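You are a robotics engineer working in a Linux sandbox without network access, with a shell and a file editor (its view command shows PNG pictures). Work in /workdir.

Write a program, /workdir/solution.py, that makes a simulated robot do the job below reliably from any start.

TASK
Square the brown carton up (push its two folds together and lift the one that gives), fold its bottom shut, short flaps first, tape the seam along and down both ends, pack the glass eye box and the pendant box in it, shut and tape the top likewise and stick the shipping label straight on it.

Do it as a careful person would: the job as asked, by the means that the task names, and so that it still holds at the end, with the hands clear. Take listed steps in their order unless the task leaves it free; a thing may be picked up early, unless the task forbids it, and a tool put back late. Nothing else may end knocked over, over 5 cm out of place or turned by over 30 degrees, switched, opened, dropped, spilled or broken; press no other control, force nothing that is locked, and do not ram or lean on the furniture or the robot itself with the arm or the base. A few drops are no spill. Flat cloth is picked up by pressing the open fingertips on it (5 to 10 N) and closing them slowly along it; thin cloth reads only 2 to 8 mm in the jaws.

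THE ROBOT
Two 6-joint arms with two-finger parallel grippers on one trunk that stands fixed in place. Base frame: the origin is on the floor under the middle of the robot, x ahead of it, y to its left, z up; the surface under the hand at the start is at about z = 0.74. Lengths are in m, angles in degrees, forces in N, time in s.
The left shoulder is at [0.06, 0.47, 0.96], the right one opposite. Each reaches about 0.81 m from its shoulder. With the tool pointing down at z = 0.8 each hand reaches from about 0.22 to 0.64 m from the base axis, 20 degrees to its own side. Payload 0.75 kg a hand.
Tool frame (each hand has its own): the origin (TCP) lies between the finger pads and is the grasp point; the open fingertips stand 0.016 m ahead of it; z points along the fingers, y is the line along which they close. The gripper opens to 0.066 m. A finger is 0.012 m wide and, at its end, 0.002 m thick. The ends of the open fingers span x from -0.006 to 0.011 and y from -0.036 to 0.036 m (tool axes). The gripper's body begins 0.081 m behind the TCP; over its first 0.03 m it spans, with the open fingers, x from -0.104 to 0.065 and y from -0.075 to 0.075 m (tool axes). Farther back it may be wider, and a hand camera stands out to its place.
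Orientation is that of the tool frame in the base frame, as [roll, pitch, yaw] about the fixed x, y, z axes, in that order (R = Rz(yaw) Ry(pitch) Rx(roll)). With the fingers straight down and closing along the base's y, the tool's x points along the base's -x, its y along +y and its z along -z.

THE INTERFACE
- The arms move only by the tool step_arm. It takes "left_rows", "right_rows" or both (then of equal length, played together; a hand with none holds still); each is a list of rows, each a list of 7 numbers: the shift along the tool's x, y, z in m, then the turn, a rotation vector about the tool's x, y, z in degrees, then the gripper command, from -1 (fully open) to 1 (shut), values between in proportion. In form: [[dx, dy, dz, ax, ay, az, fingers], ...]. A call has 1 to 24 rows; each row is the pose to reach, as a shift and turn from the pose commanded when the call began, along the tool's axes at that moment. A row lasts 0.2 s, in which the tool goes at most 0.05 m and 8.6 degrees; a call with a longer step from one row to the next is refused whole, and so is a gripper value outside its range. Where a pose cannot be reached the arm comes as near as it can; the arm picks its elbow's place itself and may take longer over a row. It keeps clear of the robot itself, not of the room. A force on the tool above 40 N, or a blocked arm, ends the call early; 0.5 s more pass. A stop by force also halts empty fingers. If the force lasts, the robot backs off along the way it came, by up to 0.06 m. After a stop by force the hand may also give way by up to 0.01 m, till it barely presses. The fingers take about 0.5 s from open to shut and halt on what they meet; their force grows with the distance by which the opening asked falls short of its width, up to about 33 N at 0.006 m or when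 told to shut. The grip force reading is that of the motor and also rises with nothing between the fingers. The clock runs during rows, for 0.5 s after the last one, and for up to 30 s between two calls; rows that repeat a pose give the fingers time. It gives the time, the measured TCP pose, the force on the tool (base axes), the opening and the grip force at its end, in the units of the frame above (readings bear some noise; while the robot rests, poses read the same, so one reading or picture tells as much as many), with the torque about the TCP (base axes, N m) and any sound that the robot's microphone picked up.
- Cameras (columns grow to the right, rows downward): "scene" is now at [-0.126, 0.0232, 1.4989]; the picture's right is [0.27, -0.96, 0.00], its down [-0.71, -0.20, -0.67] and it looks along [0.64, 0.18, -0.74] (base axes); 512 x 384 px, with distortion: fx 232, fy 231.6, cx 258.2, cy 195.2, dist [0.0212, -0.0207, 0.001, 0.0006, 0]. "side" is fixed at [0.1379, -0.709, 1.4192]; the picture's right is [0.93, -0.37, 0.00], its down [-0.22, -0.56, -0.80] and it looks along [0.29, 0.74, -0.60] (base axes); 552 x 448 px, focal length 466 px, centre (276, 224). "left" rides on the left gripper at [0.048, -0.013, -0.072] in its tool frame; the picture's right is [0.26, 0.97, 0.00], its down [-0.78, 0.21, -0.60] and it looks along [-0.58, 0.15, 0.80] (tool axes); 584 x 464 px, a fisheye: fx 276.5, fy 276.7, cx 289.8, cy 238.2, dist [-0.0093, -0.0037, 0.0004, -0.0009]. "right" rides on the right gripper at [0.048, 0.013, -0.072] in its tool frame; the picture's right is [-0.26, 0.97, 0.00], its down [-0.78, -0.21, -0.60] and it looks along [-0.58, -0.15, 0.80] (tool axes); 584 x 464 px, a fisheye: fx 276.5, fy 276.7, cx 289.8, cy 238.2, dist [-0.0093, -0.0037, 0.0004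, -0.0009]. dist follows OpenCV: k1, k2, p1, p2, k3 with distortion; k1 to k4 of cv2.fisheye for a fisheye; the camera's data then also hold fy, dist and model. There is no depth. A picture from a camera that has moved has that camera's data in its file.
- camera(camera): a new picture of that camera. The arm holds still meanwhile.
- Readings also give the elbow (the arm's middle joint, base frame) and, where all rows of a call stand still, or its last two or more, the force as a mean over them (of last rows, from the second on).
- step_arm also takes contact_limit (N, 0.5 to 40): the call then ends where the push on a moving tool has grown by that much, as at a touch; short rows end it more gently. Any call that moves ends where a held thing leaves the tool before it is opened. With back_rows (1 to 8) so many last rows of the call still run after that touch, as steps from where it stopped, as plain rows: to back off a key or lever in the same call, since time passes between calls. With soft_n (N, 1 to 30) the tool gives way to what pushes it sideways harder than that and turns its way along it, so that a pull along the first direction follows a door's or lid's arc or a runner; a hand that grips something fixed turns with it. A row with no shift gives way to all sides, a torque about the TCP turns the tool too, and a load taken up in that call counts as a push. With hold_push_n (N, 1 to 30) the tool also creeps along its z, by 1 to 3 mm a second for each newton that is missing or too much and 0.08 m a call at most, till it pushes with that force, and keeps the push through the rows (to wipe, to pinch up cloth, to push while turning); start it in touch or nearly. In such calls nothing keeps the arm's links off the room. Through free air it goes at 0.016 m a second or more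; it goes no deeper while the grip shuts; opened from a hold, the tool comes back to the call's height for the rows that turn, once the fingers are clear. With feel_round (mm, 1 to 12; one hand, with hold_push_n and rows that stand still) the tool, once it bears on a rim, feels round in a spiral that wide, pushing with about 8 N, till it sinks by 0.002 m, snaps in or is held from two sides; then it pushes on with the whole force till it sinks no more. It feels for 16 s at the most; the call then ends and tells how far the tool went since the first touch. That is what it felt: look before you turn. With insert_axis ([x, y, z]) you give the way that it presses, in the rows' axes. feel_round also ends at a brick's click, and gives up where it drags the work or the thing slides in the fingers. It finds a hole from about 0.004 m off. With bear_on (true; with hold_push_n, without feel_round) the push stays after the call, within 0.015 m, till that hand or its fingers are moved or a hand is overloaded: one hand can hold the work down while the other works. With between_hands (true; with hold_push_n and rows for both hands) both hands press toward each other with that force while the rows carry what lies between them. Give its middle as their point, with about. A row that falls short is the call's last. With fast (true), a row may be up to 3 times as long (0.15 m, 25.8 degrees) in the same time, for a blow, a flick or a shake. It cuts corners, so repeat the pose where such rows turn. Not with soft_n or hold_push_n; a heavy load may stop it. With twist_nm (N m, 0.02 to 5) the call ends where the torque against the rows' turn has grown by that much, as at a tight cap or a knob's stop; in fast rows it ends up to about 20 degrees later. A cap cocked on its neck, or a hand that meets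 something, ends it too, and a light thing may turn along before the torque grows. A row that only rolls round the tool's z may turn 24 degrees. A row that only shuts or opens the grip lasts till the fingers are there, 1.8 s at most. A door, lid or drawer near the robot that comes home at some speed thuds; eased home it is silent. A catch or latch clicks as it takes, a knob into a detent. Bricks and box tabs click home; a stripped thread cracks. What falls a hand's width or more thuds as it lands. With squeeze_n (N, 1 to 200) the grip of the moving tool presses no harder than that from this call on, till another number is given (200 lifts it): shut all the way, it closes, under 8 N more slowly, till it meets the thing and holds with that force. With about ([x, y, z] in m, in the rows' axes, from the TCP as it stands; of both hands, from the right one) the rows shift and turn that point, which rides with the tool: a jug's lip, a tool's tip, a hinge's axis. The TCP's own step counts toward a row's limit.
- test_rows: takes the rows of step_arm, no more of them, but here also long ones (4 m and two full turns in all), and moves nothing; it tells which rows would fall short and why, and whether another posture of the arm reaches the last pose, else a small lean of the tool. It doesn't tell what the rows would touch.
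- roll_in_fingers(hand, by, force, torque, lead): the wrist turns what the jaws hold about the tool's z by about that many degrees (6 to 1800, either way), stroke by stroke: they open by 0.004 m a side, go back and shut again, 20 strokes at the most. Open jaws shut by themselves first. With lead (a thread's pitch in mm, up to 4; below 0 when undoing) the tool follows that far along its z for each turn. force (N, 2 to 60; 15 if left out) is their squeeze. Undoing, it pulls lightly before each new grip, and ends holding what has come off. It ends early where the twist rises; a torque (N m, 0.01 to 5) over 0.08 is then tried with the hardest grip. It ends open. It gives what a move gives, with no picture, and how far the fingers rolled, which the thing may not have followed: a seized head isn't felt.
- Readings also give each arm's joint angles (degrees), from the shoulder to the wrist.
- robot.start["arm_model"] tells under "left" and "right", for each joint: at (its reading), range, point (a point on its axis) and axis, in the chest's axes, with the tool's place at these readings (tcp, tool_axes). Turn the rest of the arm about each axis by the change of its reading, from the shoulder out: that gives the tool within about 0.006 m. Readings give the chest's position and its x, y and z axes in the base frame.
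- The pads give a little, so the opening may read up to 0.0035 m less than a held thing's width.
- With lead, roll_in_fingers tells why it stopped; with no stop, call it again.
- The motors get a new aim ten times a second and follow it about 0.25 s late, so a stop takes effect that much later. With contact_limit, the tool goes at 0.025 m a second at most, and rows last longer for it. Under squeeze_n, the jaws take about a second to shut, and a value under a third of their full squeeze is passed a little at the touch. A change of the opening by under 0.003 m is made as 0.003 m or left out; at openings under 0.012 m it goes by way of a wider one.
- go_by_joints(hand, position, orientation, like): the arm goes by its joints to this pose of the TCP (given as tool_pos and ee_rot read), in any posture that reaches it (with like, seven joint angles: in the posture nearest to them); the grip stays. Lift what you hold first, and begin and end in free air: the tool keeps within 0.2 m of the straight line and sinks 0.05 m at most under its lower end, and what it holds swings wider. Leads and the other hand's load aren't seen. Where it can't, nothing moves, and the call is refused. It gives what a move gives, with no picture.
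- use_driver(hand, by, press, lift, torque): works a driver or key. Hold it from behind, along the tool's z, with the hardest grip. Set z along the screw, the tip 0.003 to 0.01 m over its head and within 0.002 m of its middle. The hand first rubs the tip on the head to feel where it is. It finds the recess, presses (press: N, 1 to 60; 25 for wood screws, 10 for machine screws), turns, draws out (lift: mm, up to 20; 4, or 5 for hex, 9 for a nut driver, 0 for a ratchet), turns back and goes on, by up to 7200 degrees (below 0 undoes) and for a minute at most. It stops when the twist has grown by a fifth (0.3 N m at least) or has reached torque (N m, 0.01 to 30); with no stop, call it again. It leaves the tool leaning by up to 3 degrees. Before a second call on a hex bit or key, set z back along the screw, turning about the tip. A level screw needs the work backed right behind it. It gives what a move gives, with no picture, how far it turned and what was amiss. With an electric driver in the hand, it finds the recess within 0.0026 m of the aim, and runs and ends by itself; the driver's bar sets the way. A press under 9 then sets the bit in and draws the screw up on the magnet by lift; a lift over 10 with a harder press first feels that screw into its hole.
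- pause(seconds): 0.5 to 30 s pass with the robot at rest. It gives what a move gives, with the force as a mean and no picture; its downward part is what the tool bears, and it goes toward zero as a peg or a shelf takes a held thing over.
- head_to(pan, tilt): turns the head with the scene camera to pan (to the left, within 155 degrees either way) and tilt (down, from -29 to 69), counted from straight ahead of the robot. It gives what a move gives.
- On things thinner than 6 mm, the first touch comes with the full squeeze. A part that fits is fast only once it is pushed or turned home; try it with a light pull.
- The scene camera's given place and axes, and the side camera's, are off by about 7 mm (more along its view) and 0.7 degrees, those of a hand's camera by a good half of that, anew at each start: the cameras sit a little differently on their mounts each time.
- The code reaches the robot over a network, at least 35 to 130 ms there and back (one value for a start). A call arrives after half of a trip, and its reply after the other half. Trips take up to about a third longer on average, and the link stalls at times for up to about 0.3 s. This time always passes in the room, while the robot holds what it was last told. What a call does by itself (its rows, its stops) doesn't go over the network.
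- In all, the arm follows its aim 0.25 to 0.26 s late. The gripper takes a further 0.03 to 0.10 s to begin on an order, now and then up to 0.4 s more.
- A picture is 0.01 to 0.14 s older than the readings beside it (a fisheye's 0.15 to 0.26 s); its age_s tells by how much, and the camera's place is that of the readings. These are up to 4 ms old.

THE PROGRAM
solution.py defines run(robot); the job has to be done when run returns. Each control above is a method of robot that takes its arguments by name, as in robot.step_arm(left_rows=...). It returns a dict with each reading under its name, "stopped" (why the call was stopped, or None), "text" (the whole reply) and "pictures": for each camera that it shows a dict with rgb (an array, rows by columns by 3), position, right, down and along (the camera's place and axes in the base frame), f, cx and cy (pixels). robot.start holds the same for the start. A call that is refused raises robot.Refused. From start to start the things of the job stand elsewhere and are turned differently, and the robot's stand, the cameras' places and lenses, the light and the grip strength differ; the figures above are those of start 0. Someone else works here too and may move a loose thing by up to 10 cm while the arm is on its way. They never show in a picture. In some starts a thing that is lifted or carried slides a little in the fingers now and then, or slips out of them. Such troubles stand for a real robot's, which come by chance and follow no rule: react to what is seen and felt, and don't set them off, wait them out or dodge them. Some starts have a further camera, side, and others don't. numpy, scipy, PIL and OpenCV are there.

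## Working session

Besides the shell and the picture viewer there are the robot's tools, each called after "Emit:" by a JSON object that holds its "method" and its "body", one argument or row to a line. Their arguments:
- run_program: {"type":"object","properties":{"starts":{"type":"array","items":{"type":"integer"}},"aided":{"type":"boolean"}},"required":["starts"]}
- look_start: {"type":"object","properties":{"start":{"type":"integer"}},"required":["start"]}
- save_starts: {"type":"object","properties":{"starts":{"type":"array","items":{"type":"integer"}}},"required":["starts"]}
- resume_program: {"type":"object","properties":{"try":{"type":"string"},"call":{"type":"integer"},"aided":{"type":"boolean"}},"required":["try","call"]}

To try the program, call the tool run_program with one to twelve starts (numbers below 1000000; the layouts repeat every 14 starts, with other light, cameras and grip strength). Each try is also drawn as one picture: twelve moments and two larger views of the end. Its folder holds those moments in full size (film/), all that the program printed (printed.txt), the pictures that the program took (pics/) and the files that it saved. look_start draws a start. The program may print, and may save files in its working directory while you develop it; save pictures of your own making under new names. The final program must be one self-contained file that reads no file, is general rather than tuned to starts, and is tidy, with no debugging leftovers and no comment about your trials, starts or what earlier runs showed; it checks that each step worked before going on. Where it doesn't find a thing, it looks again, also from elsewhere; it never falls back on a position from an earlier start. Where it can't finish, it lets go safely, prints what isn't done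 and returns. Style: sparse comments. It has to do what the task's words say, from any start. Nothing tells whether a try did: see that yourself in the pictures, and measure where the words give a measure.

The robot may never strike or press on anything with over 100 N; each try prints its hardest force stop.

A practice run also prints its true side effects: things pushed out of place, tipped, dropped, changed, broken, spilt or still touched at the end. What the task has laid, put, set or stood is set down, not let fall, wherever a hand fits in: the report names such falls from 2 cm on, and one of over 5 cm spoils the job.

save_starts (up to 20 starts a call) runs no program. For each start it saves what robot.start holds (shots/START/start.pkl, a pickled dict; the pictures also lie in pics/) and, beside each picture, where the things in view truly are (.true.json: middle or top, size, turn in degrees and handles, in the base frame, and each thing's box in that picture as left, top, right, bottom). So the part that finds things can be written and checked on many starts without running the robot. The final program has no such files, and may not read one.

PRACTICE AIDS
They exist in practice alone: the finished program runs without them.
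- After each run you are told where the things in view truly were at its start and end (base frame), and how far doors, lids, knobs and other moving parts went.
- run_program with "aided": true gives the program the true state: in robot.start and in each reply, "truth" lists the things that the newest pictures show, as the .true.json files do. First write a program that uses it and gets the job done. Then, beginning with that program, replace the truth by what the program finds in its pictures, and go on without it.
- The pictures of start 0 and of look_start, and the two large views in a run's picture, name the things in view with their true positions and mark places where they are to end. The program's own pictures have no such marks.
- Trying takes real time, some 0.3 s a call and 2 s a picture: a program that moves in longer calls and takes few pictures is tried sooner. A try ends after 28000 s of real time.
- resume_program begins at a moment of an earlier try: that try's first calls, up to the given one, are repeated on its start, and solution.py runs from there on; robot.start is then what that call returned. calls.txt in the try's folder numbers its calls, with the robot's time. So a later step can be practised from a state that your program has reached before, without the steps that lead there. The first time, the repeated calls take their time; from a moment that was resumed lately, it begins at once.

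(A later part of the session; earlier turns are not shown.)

```bash
cd /workdir; ls; cd src; wc -l *.py; cat a_geo.py b_rig.py
```

```text
dev
lg
pics
runs
shots
solution.py
src
start0
tmp
  146 a_geo.py
  192 b_rig.py
  115 c_things.py
   61 dry.py
  469 e_job.py
   12 mk.py
    4 sub.py
   19 x1.py
  101 z_dev.py
 1119 total
"""Squares up a flat carton, shuts and tapes its bottom, packs it, shuts and tapes its top and labels it."""
from contextlib import suppress
from dataclasses import dataclass, field, replace

import cv2
import numpy as np
from scipy import ndimage
from scipy.optimize import least_squares
from scipy.spatial.transform import Rotation

X, Y, Z = np.eye(3)
SIDE = {'left': 1.0, 'right': -1.0}
TABLE = 0.74
OPEN, SHUT = -1.0, 1.0


class Trouble(Exception):
    """A step did not work."""


# ---------------------------------------------------------------- geometry

def unit(v):
    return np.asarray(v, float) / np.linalg.norm(v)


def turn(vector):
    return Rotation.from_rotvec(vector, degrees=True).as_matrix()


def rot(axis, angle):
    x, y, z = unit(axis)
    k = np.array([[0, -z, y], [z, 0, -x], [-y, x, 0]])
    return np.eye(3) + sin(angle) * k + (1 - cos(angle)) * k @ k


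def rotvec(R):
    return Rotation.from_matrix(R).as_rotvec(degrees=True)


def sin(angle):
    return np.sin(np.radians(angle))


def cos(angle):
    return np.cos(np.radians(angle))


def heading(v):
    return np.degrees(np.arctan2(v[1], v[0]))


def wrap(angle, period=360, around=0):
    return (angle - around + period / 2) % period - period / 2 + around


def mix(a, b, t):
    return np.asarray(a) * (1 - t) + np.asarray(b) * t


def frame(z, y):
    z = unit(z)
    y = unit(y - z * (y @ z))
    return np.c_[np.cross(y, z), y, z]


def tool(az, tilt, roll=0):
    """Fingers down, then swung by tilt toward the heading az."""
    return rot(Z, az) @ rot(Y, 180 - tilt) @ rot(Z, roll)


TIP = np.array([0.0025, 0, 0.016])


def by_tip(point, R, grip=None):
    return point - R @ TIP, R, grip


def jaws(width):
    return 1 - width / 0.033


# ---------------------------------------------------------------- the arms

LIMITS = np.array([[-175, 175], [-104, 70], [2, 178], [-175, 175], [-105, 126], [-175, 175.0]])
UPPER_ARM, FOREARM, HAND = np.array([0.05955, 0, 0.3]), 0.3, 0.1997


def shoulder(hand):
    return np.array([0.06, 0.47 * SIDE[hand], 0.96])


def forward(hand, q):
    """Tool position and orientation, elbow and wrist at the joint angles q."""
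    s = -SIDE[hand]
    upper = rot(Z, s * q[0]) @ rot(Y, q[1])
    fore = upper @ rot(Y, q[2])
    R = fore @ rot(Z, s * q[3]) @ rot(Y, q[4]) @ rot(Z, s * q[5])
    elbow = shoulder(hand) + upper @ UPPER_ARM
    wrist = elbow + FOREARM * fore[:, 2]
    return wrist + HAND * R[:, 2], R, elbow, wrist


def inverse(hand, p, R, wrist_up=False):
    """Joint angles for a tool pose, or None out of reach."""
    s = -SIDE[hand]
    w = p - HAND * R[:, 2] - shoulder(hand)
    a, crank = np.linalg.norm(UPPER_ARM), np.arctan2(UPPER_ARM[0], UPPER_ARM[2])
    c = (w @ w - a * a - FOREARM ** 2) / (2 * a * FOREARM)
    if abs(c) > 1:
        return None
    bend = np.arccos(c)
    lift = np.arctan2(np.hypot(w[0], w[1]), w[2]) - np.arctan2(FOREARM * np.sin(bend), a + FOREARM * c) - crank
    az = np.arctan2(w[1], w[0])
    M = (rot(Z, np.degrees(az)) @ rot(Y, np.degrees(lift + bend + crank))).T @ R
    k = -1 if wrist_up else 1
    return np.degrees([s * az, lift, bend + crank, s * np.arctan2(k * M[1, 2], k * M[0, 2]),
                       k * np.arccos(np.clip(M[2, 2], -1, 1)), s * np.arctan2(k * M[2, 1], -k * M[2, 0])])


def joint_margin(q):
    return -99 if q is None else min((q - LIMITS[:, 0]).min(), (LIMITS[:, 1] - q).min(), abs(q[4]) - 2)


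def box_points(low, high, gap):
    grid = [np.linspace(a, b, int(np.ceil((b - a) / gap)) + 1) for a, b in zip(low, high)]
    P = np.stack(np.meshgrid(*grid), -1).reshape(-1, 3)
    return P[(np.isclose(P, low) | np.isclose(P, high)).any(1)]


def box_distance(P, centre, R, size):
    d = np.abs((P - centre) @ R) - np.asarray(size) / 2
    return np.linalg.norm(np.maximum(d, 0), axis=-1) + np.minimum(d.max(-1), 0)


# Rail, motor, the two cameras and the wrist, in tool millimetres.
HAND_PARTS = [((-28, -75, -94), (25, 75, -67)), ((-38, -30, -132), (15, 30, -94)), ((-125, -25, -130), (-60, 25, -85)),
              ((40, -28, -88), (65, 28, -66)), ((-22, -22, -200), (22, 22, -132))]
HAND_BODY = np.vstack([box_points(low, high, 20) for low, high in HAND_PARTS]) / 1000


def hand_points(p, R, grip):
    fingers = [(x, side * (16.5 * (1 - grip) + y), 16 - 61 * t) for t in np.linspace(0, 1, 6) for side in (-1, 1)
               for x in np.linspace(-3.5 - 23.5 * t, 8.5 + 21.5 * t, 3) for y in (0, 2 + 25 * t)]
    return p + np.vstack([HAND_BODY, np.array(fingers) / 1000]) @ R.T


class Arm:
    """One arm: its calibration, the pose aimed at and the command that stands for it."""

    def __init__(self, name):
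        self.name = name
        self.cal = np.zeros(15)  # joint offsets, camera turn, camera shift and shoulder shift, in degrees and mm
        self.slack = np.zeros(6)
        self.grip = OPEN
        self.wrist_up = False
        self.sent_is_exact = False

    def read(self, reply):
        key = self.name + '_'
        self.q = np.delete(reply[key + 'joint angles'], 2)
        R = Rotation.from_euler('xyz', reply[key + 'ee_rot'], degrees=True).as_matrix()
        self.reading = np.array(reply[key + 'tool_pos']), R
        self.width = reply[key + 'width']
        self.force = np.array(reply[key + 'ft_force'])

    def true_pose(self):
        p, R = forward(self.name, self.q + self.cal[:6])[:2]
        p0, R0 = forward(self.name, self.q)[:2]
        return self.reading[0] + p - p0 + self.cal[12:] / 1000, R @ R0.T @ self.reading[1]

    def tip(self):
        p, R = self.true_pose()
        return p + R @ TIP

    def aim_here(self):
        self.p, self.R = self.true_pose()
        self.sent, self.sent_is_exact = self.reading, False

    def joints(self, p, R):
        q = inverse(self.name, p - self.cal[12:] / 1000, R, self.wrist_up)
        return None if q is None else q - self.cal[:6]

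    def pose(self, q):
        p, R = forward(self.name, q + self.cal[:6])[:2]
        return p + self.cal[12:] / 1000, R

    def commands(self, path):
        """Leads each pose by what the joints will lose to their weight and friction."""
        last, slack, out = self.joints(self.p, self.R), self.slack, []
        for p, R, grip in path:
            q = self.joints(p, R)
            if joint_margin(q) < 0:
                raise Trouble(f'the {self.name} hand cannot reach {np.round(p, 3)}')
            if last is not None:
                slack = np.clip(slack + (q - last) / 0.15, -1, 1)
            last = q
            tcp, _, elbow, wrist = forward(self.name, q)
            load = sum(w * np.hypot(*(a - shoulder(self.name))[:2]) for w, a in ((8.8, elbow), (8.8, wrist), (4.9, tcp)))
            lead = slack * [0.18, 0.23 + 0.06 * load, 0.52, 0.27, 0.27, 0.2] - [0, 0.15 + 0.1 * load, 0.5, 0, 0, 0]
            out.append((*forward(self.name, q + lead)[:2], grip, slack))
        return out

    def give(self, p, force):
        """How far past p the hand must be sent to push there with this force."""
        around = np.cross(Z, p - shoulder(self.name))
        return around * (around @ force) / 125 + force / 2500

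    def complete(self, p=None, R=None, grip=None):
        return self.p if p is None else np.array(p, float), self.R if R is None else R, self.grip if grip is None else grip


class Rig:
    """Moves the arms in true base coordinates."""

    def __init__(self, robot):
        self.robot = robot
        self.arms = {name: Arm(name) for name in SIDE}
        self.left, self.right = self.arms['left'], self.arms['right']
        self.heard = ''
        self.take(robot.start)
        for arm in self.arms.values():
            arm.aim_here()

    def take(self, reply):
        for arm in self.arms.values():
            arm.read(reply)
        self.heard += ' '.join(line for line in reply['text'].split('\n') if line.startswith('heard'))
        return reply

    def pause(self, seconds):
        self.take(self.robot.pause(seconds=seconds))

    def by_joints(self, arm, command, like):
        angles = Rotation.from_matrix(command[1]).as_euler('xyz', degrees=True)
        self.take(self.robot.go_by_joints(hand=arm.name, position=list(command[0]), orientation=list(angles),
                                          like=list(np.insert(like, 2, 0))))
        arm.sent, arm.sent_is_exact = command, True

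    def resync(self, hand):
        """After a stop the command is known only roughly; a move by joints sets it anew."""
        arm = self.arms[hand]
        if not arm.sent_is_exact:
            with suppress(self.robot.Refused):
                self.by_joints(arm, arm.sent, arm.q)

    def bend_wrist(self, hand, up):
        """Takes the wrist through its straight pose, which only a move by joints can do."""
        arm = self.arms[hand]
        if arm.wrist_up != up:
            q = np.array([25, -15, 115, 0, 16 if up else -16, 0.0])
            self.travel(**{hand: arm.pose(q)})
            q[4] *= -1
            self.by_joints(arm, forward(hand, q)[:2], q)
            arm.wrist_up, (arm.p, arm.R) = up, arm.pose(q)

    def play(self, paths, **options):
        """Runs lists of (position, orientation, grip), one for each hand that moves."""
        count = max(map(len, paths.values()))
        paths = {h: [self.arms[h].complete(*pose) for pose in path + path[-1:] * (count - len(path))]
                 for h, path in paths.items()}
        plans = {h: self.arms[h].commands(path) for h, path in paths.items()}
        self.heard = ''
        for first in range(0, count, 24):
            last, rows = min(first + 24, count), {}
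            for h, plan in plans.items():
                p0, R0 = self.arms[h].sent
                rows[h + '_rows'] = [[*(R0.T @ (p - p0)), *rotvec(R0.T @ R), float(g)] for p, R, g, _ in plan[first:last]]
            why = self.take(self.robot.step_arm(**rows, **options))['stopped']
            for h, plan in plans.items():
                arm = self.arms[h]
                arm.p, arm.R, arm.grip = paths[h][last - 1]
                arm.sent, arm.slack = plan[last - 1][:2], plan[last - 1][3]
                if why:
                    arm.aim_here()
            if why:
                raise Trouble(why)

    def line(self, step=0.032, swing=6, hold=0, options=None, **targets):
        """Straight moves of one or both hands; parts of a target that are None stay as they are."""
        ends = {h: self.arms[h].complete(*target) for h, target in targets.items()}
        turns = {h: rotvec(R @ self.arms[h].R.T) for h, (_, R, _) in ends.items()}
        count = 1 + int(max(max(np.linalg.norm(ends[h][0] - self.arms[h].p) / step, np.linalg.norm(turns[h]) / swing)
                            for h in ends))
        times = [*np.arange(1, count + 1) / count, *[1] * hold]
        self.play({h: [(mix(self.arms[h].p, p, t), turn(turns[h] * t) @ self.arms[h].R, grip) for t in times]
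                   for h, (p, _, grip) in ends.items()}, **(options or {}))

    def move(self, hand, pose, step=0.032, swing=6, hold=0, **options):
        self.line(step, swing, hold, options, **{hand: pose})

    def shift(self, hand, by, **more):
        self.move(hand, (self.arms[hand].p + by,), **more)

    def grip(self, hold=3, **grips):
        self.line(hold=hold, **{hand: (None, None, grip) for hand, grip in grips.items()})

    def follow(self, hand, path):
        self.move(hand, path[0])
        self.play({hand: path[1:]})

    def settle(self, hand, pose, within=0.002, **more):
        """Moves there and then takes up what error is left."""
        self.move(hand, pose, **more)
        for _ in range(3):
            error = pose[0] - self.arms[hand].true_pose()[0]
            if np.linalg.norm(error) < within:
                break
            self.shift(hand, 0.8 * error)

    def touch_down(self, hand, within=0.024):
        """Lowers the hand in small steps till it no longer follows; returns the tool's height."""
        arm = self.arms[hand]
        for _ in range(int(within / 0.003)):
            before = arm.tip()[2]
            self.shift(hand, -0.003 * Z)
            if before - arm.tip()[2] < 0.0012 and arm.true_pose()[0][2] - arm.p[2] > 0.002:
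                return arm.true_pose()[0][2]
        raise Trouble(f'the {hand} hand found nothing to touch')

    def travel(self, **targets):
        """Long moves through free air, with the joints turning evenly."""
        ways, count = {}, 1
        for h, target in targets.items():
            self.resync(h)
            arm = self.arms[h]
            p, R, grip = arm.complete(*target)
            start, end = arm.joints(arm.p, arm.R), arm.joints(p, R)
            if joint_margin(end) < 0:
                raise Trouble(f'the {h} hand cannot reach {np.round(p, 3)}')
            ways[h] = arm.q if start is None else start, end, grip
            poses = [arm.pose(mix(*ways[h][:2], t)) for t in np.linspace(0, 1, 11)]
            for a, b in zip(poses, poses[1:]):
                rows = max(np.linalg.norm(a[0] - b[0]) / 0.035, np.linalg.norm(rotvec(a[1].T @ b[1])) / 6.5)
                count = max(count, 1 + int(10 * rows), 1 + int(np.abs(end - ways[h][0]).max() / 9))
        self.play({h: [(*self.arms[h].pose(mix(start, end, i / count)), grip) for i in range(1, count + 1)]
                   for h, (start, end, grip) in ways.items()})
```

```bash
cd /workdir/src; cat c_things.py e_job.py
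```

```text
# ---------------------------------------------------------------- the things

HALF_LONG, HALF_WIDE, WALL, CARD, FLAP = 0.1068, 0.0938, 0.086, 0.0035, 0.094
FLAPS = 'LRFK'  # the short flaps at -u and +u, the long ones at -v and +v


@dataclass
class Carton:
    """Own axes: u along the seam, v across it, w toward the end being worked on.

    That end faces up at pitch 0 and the robot at pitch 90. The walls meet at `shear` degrees.
    """
    centre: np.ndarray
    az: float
    pitch: float = 0.0
    shear: float = 90.0
    flaps: dict = field(default_factory=lambda: dict.fromkeys(FLAPS, 0.0))
    far_end_shut: bool = False

    @property
    def R(self):
        return rot(Z, self.az) @ rot(X, self.pitch)

    def at(self, u, v, w):
        """A point measured from the middle of the rim."""
        return self.centre + self.R @ [u, v, w + WALL / 2]

    def hinge(self, name, angle):
        """Middle of a flap's crease and the directions up the flap, to its inner side and along the crease."""
        slant = np.array([cos(self.shear), sin(self.shear), 0])
        sign = -1 if name in 'LF' else 1
        if name in 'LR':
            middle, crease, outward = sign * HALF_LONG * X - 0.004 * Z, slant, sign * np.cross(slant, Z)
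        else:
            middle, crease, outward = sign * HALF_WIDE * slant, X, sign * Y
        up, inner = Z * cos(angle) - outward * sin(angle), -outward * cos(angle) - Z * sin(angle)
        return self.at(*middle), self.R @ up, self.R @ inner, self.R @ crease

    def pinch(self, name, angle, aside, lean, grip, back=0.0, radius=0.074):
        """Jaws round a short flap, aside from its middle and leaning along its edge."""
        hinge, up, _, crease = self.hinge(name, angle)
        R = frame(crease * sin(lean) - up * cos(lean), np.cross(up, crease))
        return hinge + up * radius + crease * aside - back * R[:, 2], R, grip

    def push(self, name, angle, radius, aside, R, grip=SHUT, off=0.003):
        """Fingertip on the outer face of a flap."""
        hinge, up, inner, crease = self.hinge(name, angle)
        return by_tip(hinge + up * radius + crease * aside - inner * off, R, grip)

    def with_flaps(self, **angles):
        return replace(self, flaps={**self.flaps, **angles})

    def with_shear(self, shear):
        """The same carton lying on the same wall."""
        move = HALF_WIDE * np.array([cos(shear) - cos(self.shear), sin(shear) - sin(self.shear), 0])
        return replace(self, centre=self.centre + self.R @ move, shear=shear)

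    def placed(self, xy, az):
        return replace(self, centre=np.array([xy[0], xy[1], self.centre[2]]), az=az)

    def panels(self):
        """Walls and flaps as (centre, axes, size)."""
        out = []
        for name in FLAPS:
            short = name in 'LR'
            length = 2 * (HALF_WIDE if short else HALF_LONG)
            hinge, up, inner, crease = self.hinge(name, 0)
            middle = hinge - up * ((hinge - self.centre) @ up)
            out.append((middle, np.c_[up, inner, crease], (WALL, CARD, length + CARD)))
            for mirror, angle in ((np.eye(3), self.flaps[name]), (np.eye(3) - 2 * np.outer(up, up), 90 * self.far_end_shut)):
                hinge, *axes = self.hinge(name, angle)
                axes = np.column_stack(axes)
                out.append((middle + mirror @ (hinge + axes[:, 0] * FLAP / 2 - middle), mirror @ axes,
                            (FLAP, CARD, length - 0.009)))
        return out


@dataclass
class Block:
    """Something that stands on the table."""
    xy: np.ndarray
    yaw: float
    size: tuple

    def at(self, x, y, z):
        return np.array([*self.xy, TABLE]) + rot(Z, self.yaw) @ [x, y, z]

    def panels(self):
        return [(self.at(0, 0, self.size[2] / 2), rot(Z, self.yaw), self.size)]


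class Gun(Block):
    def panels(self):
        handle = self.at(-0.092, -0.014, 0.029), rot(Z, self.yaw), (0.122, 0.024, 0.04)
        head = self.at(0.115, -0.03, 0.029), rot(Z, self.yaw), (0.077, 0.065, 0.058)
        return [handle, head] + [(self.at(0.034, 0.008, 0.029), rot(Z, a), (0.108, 0.045, 0.058)) for a in (0, 45, 90, 135)]


class Feeder(Block):
    """Placed by the label, which sticks out over its near edge."""

    def panels(self):
        return [(self.at(0.026, 0, 0.0375), rot(Z, self.yaw), (0.118, 0.12, 0.075)),
                (self.at(0, 0, 0.074), rot(Z, self.yaw), (*self.size[:2], 0.002))]


LABEL = (0.114, 0.092, 0.075)
BOXES = {'pendant box': (0.13, 0.052, 0.04), 'glass eye box': (0.11, 0.055, 0.05)}
GUN = (0.307, 0.125, 0.058)
GUN_GRIP = (-0.06, -0.014, 0.025)
# Once lifted, the gun swings in the jaws till its handle rests on the hand.
ROLLER_IN_HAND, GUN_IN_HAND = np.array([-0.1613, -0.0381, 0.1233]), tool(0, 38).T
ROLLER = 0.011


# ---------------------------------------------------------------- the job

PARK = {h: (np.array([0.30, 0.33 * s, 1.05]), tool(-35 * s, 10), OPEN) for h, s in SIDE.items()}
FOLD_SPOT, FOLD_AZ = (0.39, -0.08), -88
TAPE_SPOT, TAPE_AZ = (0.385, -0.075), -45
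FLIP_SPOT = (0.41, -0.075)
PACK_SPOT = (0.37, -0.06)
AJAR = jaws(0.052)


def both(poses):
    """Turns a list of poses for both hands into a list for each hand."""
    return {hand: [pose[hand] for pose in poses] for hand in SIDE}


class Job:
    def __init__(self, robot):
        self.rig = Rig(robot)
        self.eyes = Eyes(self.rig)
        self.carton = None
        self.things = {}

    def look(self, **flaps):
        self.carton = self.eyes.carton(self.carton.with_flaps(**flaps))
        return self.carton

    def rise(self, *hands, height=1.02):
        arms = [self.rig.arms[h] for h in hands]
        self.rig.line(**{a.name: ([a.p[0], a.p[1] + 0.03 * SIDE[a.name], max(a.p[2], height)],) for a in arms})

    def park(self, *hands):
        for hand in hands:
            self.rig.bend_wrist(hand, up=False)
        self.rig.travel(**{hand: PARK[hand] for hand in hands})

    def room(self, hand, poses, carton, skip=None):
        """The least gap between the hand and the things at these poses; negative if out of reach."""
        arm = self.rig.arms[hand]
        if min(joint_margin(arm.joints(*pose[:2])) for pose in poses) < 5:
            return -1
        points = np.vstack([hand_points(*pose) for pose in poses])
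        panels = [panel for name, thing in self.things.items() if name != skip for panel in thing.panels()]
        gaps = [box_distance(points, *panel).min() for panel in panels]
        body = np.vstack([pose[0] + HAND_BODY @ pose[1].T for pose in poses])
        return min(gaps + [box_distance(body, *panel).min() for panel in carton.panels()])

    def survey(self):
        self.park(*SIDE)
        self.carton, self.things = self.eyes.survey()

    # ------------------------------------------------------------ squaring up and turning over

    def square_up(self, push=15):
        rig, carton = self.rig, self.carton
        Q, foot = rot(Z, carton.az), carton.with_shear(0).centre
        foot[2] = TABLE

        ground = dict.fromkeys(SIDE, 0.0)

        def left(u, z, push=0.0, tilt=8):
            p = foot + Q @ [u, -0.008, z + ground['left']]
            return by_tip(p + rig.left.give(p, push * Q[:, 0]), Q @ tool(0, tilt), SHUT)

        def right(u, z, push=0.0):
            """One finger against the edge of the fold and the other just above the upper wall."""
            p, R = foot + Q @ [u, -0.008, z + ground['right']], Q @ rot(Z, 30) @ rot(X, 17) @ tool(180, 0)
            return p + rig.right.give(p, -push * Q[:, 0]) - R @ [-0.0035, 0.033, 0.016], R, OPEN

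        def opened(angle):
            """Both hands on the folds, the carton moving to the right so that the left hand can lean out of its way."""
            along, force = np.interp(angle, (25, 65), (0, 0.09)), np.interp(angle, (18, 40, 60), (push, 5, 3))
            tilt = np.interp(angle, (30, 90), (8, 56))
            return dict(left=left(along - 0.1125, np.interp(tilt, (8, 45, 56), (0.002, 0.008, 0.016)), force, tilt),
                        right=right(along + 0.107 + 0.184 * cos(angle) + 0.004 * sin(angle), 0.184 * sin(angle) - 0.0065, force))

        rig.travel(left=left(-0.125, 0.12), right=right(0.305, 0.12))
        rig.line(left=left(-0.125, 0.025), right=right(0.305, 0.025))
        rig.line(step=0.008, left=left(-0.125, 0.008), right=right(0.305, 0.008))
        ground = {hand: rig.touch_down(hand) - pose(0, 0)[0][2] for hand, pose in (('left', left), ('right', right))}
        rig.line(step=0.008, left=left(-0.122, 0.002), right=right(0.303, 0.001))
        rig.line(step=0.004, left=left(-0.1125, 0.001), right=right(0.291, 0))
        rig.line(step=0.004, left=left(-0.1125, 0.001, 9), right=right(0.291, 0, 9))
        self.eyes.snap('scene', 'p')
        rig.move('right', right(0.29, 0.013, 9), step=0.003)
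        rig.line(step=0.003, hold=2, **opened(6))
        self.eyes.snap('scene', 'p')
        for a, b in ((7, 22), (22, 44), (44, 66), (66, 91)):
            rig.play(both([opened(angle) for angle in np.arange(a, b, 1.5)]))
            self.eyes.snap('scene', 'p')
        rig.touch_down('right')
        self.eyes.snap('scene', 'p')
        rig.shift('left', Q @ [-0.015, 0, 0], step=0.002)
        self.eyes.snap('scene', 'p')
        rig.shift('left', Q @ [-0.03, 0, 0.06])
        rig.shift('left', Q @ [-0.06, 0, 0.08])
        self.carton = replace(carton, centre=carton.centre + 0.09 * Q[:, 0]).with_shear(90)
        self.look()

    def near_flaps(self, carton, grip, bend=0, back=0.0):
        return {h: carton.pinch(name, -bend, 0.05, -18, grip, back, 0.07) for h, name in zip(SIDE, 'LR')}

    def take_near_flaps(self, *hands):
        rig, carton = self.rig, self.carton

        def poses(carton, grip, back=0.0):
            return {h: pose for h, pose in self.near_flaps(carton, grip, back=back).items() if h in hands}

        rig.travel(**poses(replace(carton, centre=carton.centre + 0.12 * Z), AJAR, 0.06))
        rig.line(**poses(carton, AJAR, 0.05))
        rig.line(step=0.01, **poses(carton, AJAR))
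        rig.grip(**dict.fromkeys(hands, SHUT))

    def set_creases(self):
        """Holds the carton folded past square for a while, so that it does not spring back flat."""
        rig = self.rig
        self.take_near_flaps('left')
        self.look()
        rig.shift('right', self.carton.R @ [0.05, 0.004, 0], step=0.006)
        rig.shift('right', self.carton.R @ [0.04, 0.09, 0])
        self.look()
        self.take_near_flaps('right')
        self.look()
        self.carton = carton = replace(self.carton.with_shear(90), centre=self.carton.with_shear(90).centre + 0.008 * Z)
        square = self.near_flaps(carton, SHUT)
        rig.line(step=0.004, **square)

        def folded(shear):
            inward = carton.R[:, 0] * HALF_LONG * (1 - sin(shear))
            return dict(left=(square['left'][0] + inward - 2 * HALF_LONG * cos(shear) * Z,), right=(square['right'][0] - inward,))

        way = [folded(shear) for shear in np.arange(90, 141, 5)]
        rig.play(both(way))
        self.eyes.snap('scene', 'p')
        rig.pause(12)
        rig.play(both(way[::-1]))
        self.look()

    def stand_up(self, spot, az):
        """Turns the end that the hands hold upward."""
        rig, carton = self.rig, self.carton
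        start, way = carton.centre[2], []
        below = WALL / 2 + (2 * CARD if carton.far_end_shut else FLAP)
        for t in np.linspace(0, 1, 5)[1:]:
            height = mix(start, TABLE + HALF_WIDE + 0.02, t)
            way.append(self.near_flaps(replace(carton, centre=np.array([*carton.centre[:2], height])), SHUT))
        for t in np.linspace(0, 1, 25)[1:]:
            pitch = 90 * (1 - t)
            height = TABLE + 0.02 + below * cos(pitch) + HALF_WIDE * sin(pitch)
            now = replace(carton, centre=np.array([*mix(carton.centre[:2], spot, t), height]), pitch=pitch,
                          az=mix(carton.az, az, t))
            way.append(self.near_flaps(now, SHUT, 42 * min(1, 1.5 * t)))
        rig.play(both(way))
        now.centre[2] = TABLE + below - 0.001
        rig.line(step=0.005, **self.near_flaps(now, SHUT, 42))
        rig.line(**self.near_flaps(now, SHUT, 24))
        rig.line(hold=2, **self.near_flaps(now, AJAR, 22))
        self.carton = now
        self.look(L=-21, R=-21)

    def flip(self):
        """Squeezes the end walls between the fingertips and lays the carton down, open end toward the robot."""
        rig, carton = self.rig, self.carton

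        def hands(carton, gap):
            return {h: by_tip(carton.at(-s * (HALF_LONG + CARD / 2 + gap), -0.045, -WALL / 2),
                              carton.R @ rot(X, 45) @ tool(90 - 90 * s, 90), OPEN) for h, s in SIDE.items()}

        for hand in SIDE:
            rig.bend_wrist(hand, up=True)
        rig.travel(**hands(replace(carton, centre=carton.centre + 0.12 * Z), 0.025))
        rig.line(**hands(carton, 0.02))
        rig.line(step=0.006, **hands(carton, -0.009))
        way = [hands(replace(carton, centre=carton.centre + 0.02 * t * Z), -0.009) for t in (0.25, 0.5, 0.75, 1)]
        for t in np.linspace(0, 1, 25)[1:]:
            height = TABLE + 0.02 + (WALL / 2 + FLAP) * cos(90 * t) + HALF_WIDE * sin(90 * t)
            now = replace(carton, centre=np.array([*mix(carton.centre[:2], FLIP_SPOT, t), height]), pitch=-90 * t)
            way.append(hands(now, -0.009))
        rig.play(both(way))
        now.centre[2] = TABLE + HALF_WIDE
        rig.line(step=0.005, **hands(now, -0.009))
        rig.line(step=0.008, **hands(now, 0.025))
        self.rise(*SIDE)
        self.park(*SIDE)
        self.carton = Carton(now.centre, now.az, 90, far_end_shut=True)
        self.look()

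    # ------------------------------------------------------------ folding

    def fold_short_flaps(self):
        rig, carton = self.rig, self.carton

        def hands(carton, left, right, grip, back=0.0):
            return dict(left=carton.pinch('L', left, 0.03, 0, grip, back), right=carton.pinch('R', right, 0.04, 36, grip, back))

        left, right = carton.flaps['L'], carton.flaps['R']
        if carton.far_end_shut:
            rig.travel(**hands(carton, left, right, AJAR, 0.06))
        rig.line(step=0.015, **hands(carton, left, right, AJAR))
        rig.grip(left=SHUT, right=SHUT)
        carton = carton.placed(FOLD_SPOT, FOLD_AZ)
        rig.line(step=0.01, **hands(replace(carton, centre=carton.centre + 0.003 * Z), -28, -22, SHUT))
        rig.line(**hands(replace(carton, centre=carton.centre - 0.002 * Z), -30, -22, SHUT))
        rig.play({'right': [hands(carton, -30, t, SHUT)['right'] for t in (*np.linspace(-22, 46, 14), *np.linspace(46, 22, 6))]})
        rig.grip(hold=2, right=AJAR)
        rig.shift('right', -0.06 * rig.right.R[:, 2])
        self.carton = carton
        carton = self.look(L=-30, R=20)

        def upright(angle):
            rest = (95 - angle) / 75
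            return carton.R @ rot(Y, 15 * rest) @ tool(90, 1 + 12 * rest)

        rig.move('right', carton.push('R', 22, 0.13, -0.016, upright(20), AJAR, 0.04))
        rig.follow('right', [carton.push('R', t, 0.07, -0.016, upright(t)) for t in np.linspace(0, 95, 14)])
        carton = self.look(R=92)
        rig.move('left', carton.pinch('L', -21, 0.03, 0, AJAR), hold=2)
        rig.shift('left', 0.02 * Y - 0.05 * rig.left.R[:, 2])
        R = carton.R @ tool(0, 48)
        rig.move('left', carton.push('L', -21, 0.13, -0.016, R, off=0.03))
        rig.follow('left', [carton.push('L', t, 0.075 - 0.025 * max(0, t / 95), -0.008, R) for t in np.linspace(-42, 95, 18)])
        carton = self.look(L=85)

        # The right hand spreads its fingers over both flaps.
        way = []
        for t in np.linspace(0, 1, 8):
            R = carton.R @ rot(Y, 7 * np.sqrt(abs(sin(180 * t)))) @ tool(90, 1 + 11 * t)
            way.append(by_tip(carton.at(0.036, -0.016, -0.008) + R[:, 1] * 0.033 * t, R, 1 - 2 * t))
        rig.follow('right', way + way[-1:] * 2)
        rig.shift('left', carton.R @ [-0.04, 0, 0.03])
        rig.shift('left', carton.R @ [-0.04, 0, 0.04])
        self.look(L=90, R=95)

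    def fold_long_flaps(self):
        rig, carton = self.rig, self.carton

        def pinch(angle, grip, back=0.0):
            return carton.pinch('K', angle, -0.075, CFG.get('lean', 50), grip, back)

        rig.travel(left=pinch(carton.flaps['K'], AJAR, 0.07))
        rig.move('left', pinch(carton.flaps['K'], AJAR), step=0.012)
        rig.grip(left=SHUT)
        rig.play({'left': [pinch(t, SHUT) for t in np.linspace(carton.flaps['K'], 55, 14)]})
        self.look(K=52)
        rig.shift('right', carton.R @ [0.03, -0.005, 0.06], step=0.015)
        rig.shift('right', carton.R @ [0.03, 0, 0.07])
        carton = self.look(L=88, R=88)

        def near(angle):
            return carton.R @ rot(Y, 5) @ tool(90, 22 - 18 * max(angle, 0) / 90)

        rig.move('right', carton.push('F', -12, 0.125, 0.03, near(0)))
        rig.follow('right', [carton.push('F', t, 0.075 - 0.012 * max(t, 0) / 90, 0.03, near(t)) for t in np.linspace(-12, 96, 18)])
        self.look(F=90)
        rig.move('left', pinch(36, SHUT))
        rig.move('left', pinch(32, AJAR), hold=2)
        rig.move('left', pinch(32, AJAR, 0.055))
        carton = self.look(K=28)

        def far(angle):
            rest = (90 - angle) / 90
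            return carton.R @ rot(X, -8 * rest) @ tool(0, 42 + 8 * rest)

        rig.move('left', carton.push('K', 10, 0.075, -0.135, far(10), AJAR))
        rig.follow('left', [carton.push('K', t, 0.07, -0.072, far(t)) for t in np.linspace(10, 95, 14)])
        carton = self.look(K=90)

        # The left hand spreads its fingers over the seam.
        way = []
        for t in np.linspace(0, 1, 8):
            R = carton.R @ rot(X, -8 * np.sqrt(abs(sin(180 * t)))) @ tool(0, 42)
            way.append(by_tip(carton.at(-0.072, 0.025 + 0.008 * t, -0.006) - R[:, 1] * 0.033 * t, R, 1 - 2 * t))
        rig.follow('left', way + way[-1:] * 2)
        rig.shift('right', carton.R @ [0.02, -0.01, 0.03])
        self.look()

    # ------------------------------------------------------------ sliding the shut carton

    def pads(self, line, height):
        """Both hands upright on the lid, either side of its middle along the heading `line`."""
        rim, along = self.carton.at(0, 0, height), rot(Z, line)
        return {h: by_tip(rim + along @ [-0.075 * s, 0, 0], along @ rot(Y, -6 * s) @ tool(60, 3), jaws(0.014))
                for h, s in SIDE.items()}

    def holder(self, height, tilt=10):
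        """The open left hand astride the seam."""
        return by_tip(self.carton.at(-0.078, 0, height), self.carton.R @ tool(0, tilt), OPEN)

    def drag(self, spot, az):
        """Takes the carton along under both hands."""
        rig, carton = self.rig, self.carton
        goal = carton.placed(spot, az)
        count = 1 + int(max(abs(az - carton.az) / 3.5, np.linalg.norm(goal.centre - carton.centre) / 0.008))
        way = []
        for t in [*np.arange(1, count + 1) / count, 1]:
            Q = rot(Z, t * (az - carton.az))
            way.append({h: (mix(carton.centre, goal.centre, t) + Q @ (arm.p - carton.centre), Q @ arm.R)
                        for h, arm in rig.arms.items()})
        rig.play(both(way))
        self.carton = goal
        return self.look()

    def slide_to(self, spot, az):
        """Turns the carton in strokes; the left hand stays on it at the end."""
        rig = self.rig
        for _ in range(6):
            todo = az - self.carton.az
            if abs(todo) < 3 and np.linalg.norm(self.carton.centre[:2] - spot) < 0.012:
                break
            stroke = todo / np.ceil(abs(todo) / 70)
            line = -65 - stroke / 2
            rig.travel(**self.pads(line, 0.03))
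            rig.line(step=0.01, **self.pads(line, -0.004))
            self.drag(spot, self.carton.az + stroke)
            rig.line(**{h: (arm.p + 0.035 * Z,) for h, arm in rig.arms.items()})
            self.look()
        self.carton.az = wrap(self.carton.az, 180, -70)

    def to_tape_spot(self):
        rig = self.rig
        R = self.carton.R @ rot(Y, 6) @ tool(90, 0)
        rig.move('right', by_tip(self.carton.at(0.08, -0.062, 0.025), R, jaws(0.014)))
        rig.line(step=0.012, left=self.holder(-0.005), right=by_tip(self.carton.at(0.08, -0.062, -0.004), R))
        for _ in range(3):
            if abs(self.drag(TAPE_SPOT, TAPE_AZ).az - TAPE_AZ) < 2.5:
                break
        rig.shift('right', self.carton.R @ [0.004, 0, 0.012])
        rig.shift('right', self.carton.R @ [0.09, 0, 0.03])
        self.look()

    def half_turn(self):
        self.slide_to(TAPE_SPOT, TAPE_AZ - 180)
        self.rise('right')
        self.park('right')
        self.rig.move('left', self.holder(0.03))
        self.rig.move('left', self.holder(-0.005), step=0.01)

    # ------------------------------------------------------------ taping

    def gun_grasp(self, gun, lift=0.0, grip=None):
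        p = gun.at(*GUN_GRIP)
        tilts = [t for t in range(26, -1, -2) if all(
            (q := self.rig.right.joints(p + z * Z, tool(gun.yaw, t))) is not None and q[4] > 12 for z in (0, 0.1))]
        if not tilts:
            raise Trouble('the tape gun is out of reach')
        return p + lift * Z, tool(gun.yaw, tilts[0]), grip

    def take_gun(self):
        rig, gun = self.rig, self.things['gun']
        self.rise('right')
        rig.travel(right=self.gun_grasp(gun, 0.14, AJAR))
        gun = self.things['gun'] = self.eyes.gun(gun)
        rig.settle('right', self.gun_grasp(gun, 0.04))
        rig.settle('right', self.gun_grasp(gun), step=0.01)
        rig.grip(hold=4, right=SHUT)
        rig.shift('right', 0.04 * Z, step=0.008)
        rig.shift('right', [-0.03, 0, 0.24], step=0.025)
        self.check_gun()

    def check_gun(self):
        if self.rig.right.width < 0.012:
            raise Trouble('the tape gun slipped out of the hand')

    def put_gun_back(self):
        rig, gun = self.rig, self.things['gun']
        rig.travel(right=self.gun_grasp(gun, 0.28))
        rig.move('right', self.gun_grasp(gun, 0.07))
        rig.settle('right', self.gun_grasp(gun), step=0.01)
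        rig.grip(hold=2, right=AJAR)
        rig.shift('right', 0.14 * Z)

    def roller(self, u, w, dip):
        """The right hand's pose with the roller's axle at (u, w) over the seam and the gun dipping by `dip`."""
        R = self.carton.R @ rot(Y, 180 - dip) @ rot(X, 90) @ GUN_IN_HAND.T
        return self.carton.at(u, 0, w) - R @ ROLLER_IN_HAND, R, SHUT

    def roll(self, *corners, step=0.008):
        way = []
        for a, b in zip(corners, corners[1:]):
            count = 1 + int(max(np.hypot(a[0] - b[0], a[1] - b[1]) / step, abs(a[2] - b[2]) / 3.5))
            way += [self.roller(*mix(a, b, i / count)) for i in range(1, count + 1)]
        self.rig.play({'right': way})
        self.check_gun()

    def bring_gun(self):
        rig, wall = self.rig, HALF_LONG + CARD / 2 + ROLLER
        self.look()
        rig.travel(right=self.roller(wall + 0.05, 0.06, 25))
        rig.move('right', self.roller(wall + 0.02, -0.055, 20))
        rig.settle('right', self.roller(wall + 0.012, -0.055, 20))

    def lay_tape(self):
        """Rolls a strip up the right end wall and along the seam to past its middle."""
        rig, wall = self.rig, HALF_LONG + CARD / 2 + ROLLER
        for depth in np.arange(0, 0.031, 0.004):
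            rig.move('right', self.roller(wall - depth, -0.055, 20), step=0.004)
            if 'rip' in rig.heard:
                break
        u, top = wall - depth - 0.002, ROLLER + CARD / 2
        self.roll((u, -0.055, 20), (u, -0.005, 20))
        self.look()
        self.roll((u, -0.005, 20), (wall - 0.012, top, 25), (HALF_LONG - 0.004, top - 0.004, 40), (HALF_LONG - 0.008, top - 0.006, 70), step=0.004)
        self.look()
        rig.move('left', self.holder(-0.004, 45), step=0.015)
        self.roll((HALF_LONG - 0.008, top - 0.006, 70), (0.01, top - 0.006, 70))
        rig.shift('left', self.carton.R @ [-0.02, 0, 0.03])
        rig.shift('left', self.carton.R @ [-0.12, 0, 0.04])
        self.roll((0.01, top - 0.006, 70), (-0.03, top - 0.006, 70))
        self.roll((-0.03, top - 0.006, 70), (-0.03, 0.05, 70), (0.08, 0.06, 70), step=0.012)
        self.look()

    # ------------------------------------------------------------ packing

    def pack(self, name, slot, lean):
        rig, arm = self.rig, self.rig.left
        box = self.things[name]
        height = box.size[2] - 0.014

        def grasp(box, flip, lift=0.0, grip=OPEN):
            return box.at(0, 0, height + lift), tool(box.yaw + flip, 14), grip

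        flip = max((0, 180), key=lambda flip: self.room('left', [grasp(box, flip, z) for z in (0, 0.05, 0.1, 0.2)], self.carton, name))
        rig.travel(left=grasp(box, flip, 0.2))
        rig.move('left', grasp(box, flip, 0.06))
        box = self.eyes.box(name, box)
        rig.settle('left', grasp(box, flip, 0.035))
        rig.settle('left', grasp(box, flip), step=0.008)
        rig.move('left', (None, None, SHUT), hold=6, squeeze_n=12)
        rig.shift('left', 0.22 * Z, step=0.025)
        carton = self.look()

        def inside(lift, ahead=0.0):
            R = carton.R @ rot(Y, -lean) @ tool(90, 14)
            return carton.at(slot, ahead, height + lift - WALL + 0.027 * sin(lean)), R

        rig.travel(left=(carton.at(-0.04, -0.005, 0.16), carton.R @ tool(90, 14)))
        rig.move('left', inside(0.14, -0.005))
        rig.move('left', inside(0.02, -0.005), step=0.012)
        rig.move('left', inside(0, -0.005), step=0.005)
        self.look()
        rig.grip(left=OPEN)
        rig.move('left', inside(0.14, -0.005), step=0.015)
        rig.move('left', (carton.at(-0.08, 0, 0.16), carton.R @ tool(90, 14)), squeeze_n=200)
        del self.things[name]
        self.look()

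    def clear_of_flaps(self):
        self.rig.line(**{h: (arm.p - 0.06 * arm.R[:, 2] - 0.02 * X + 0.01 * SIDE[h] * Y,) for h, arm in self.rig.arms.items()})
        self.park(*SIDE)
        self.look()

    def steps(self):
        def shut_and_tape(end):
            piece = [self.take_gun, self.bring_gun, self.lay_tape, self.put_gun_back]
            return [(f'folding the {end} shut', step) for step in (self.fold_short_flaps, self.fold_long_flaps)] + [
                (f'taping the {end}', step) for step in (self.to_tape_spot, *piece, self.half_turn, *piece)]

        return [('squaring the carton up', self.survey),
                ('squaring the carton up', self.square_up),
                ('squaring the carton up', self.set_creases),
                ('folding the bottom shut', lambda: self.stand_up(FOLD_SPOT, FOLD_AZ)),
                *shut_and_tape('bottom'),
                ('packing the boxes', lambda: (self.slide_to(TAPE_SPOT, -90), self.park(*SIDE))),
                ('packing the boxes', self.flip),
                ('packing the boxes', lambda: (self.take_near_flaps(*SIDE), self.stand_up(PACK_SPOT, -90), self.clear_of_flaps())),
                ('packing the boxes', lambda: self.pack('pendant box', 0.036, 14)),
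                ('packing the boxes', lambda: self.pack('glass eye box', -0.036, 0)),
                *shut_and_tape('top')]
```

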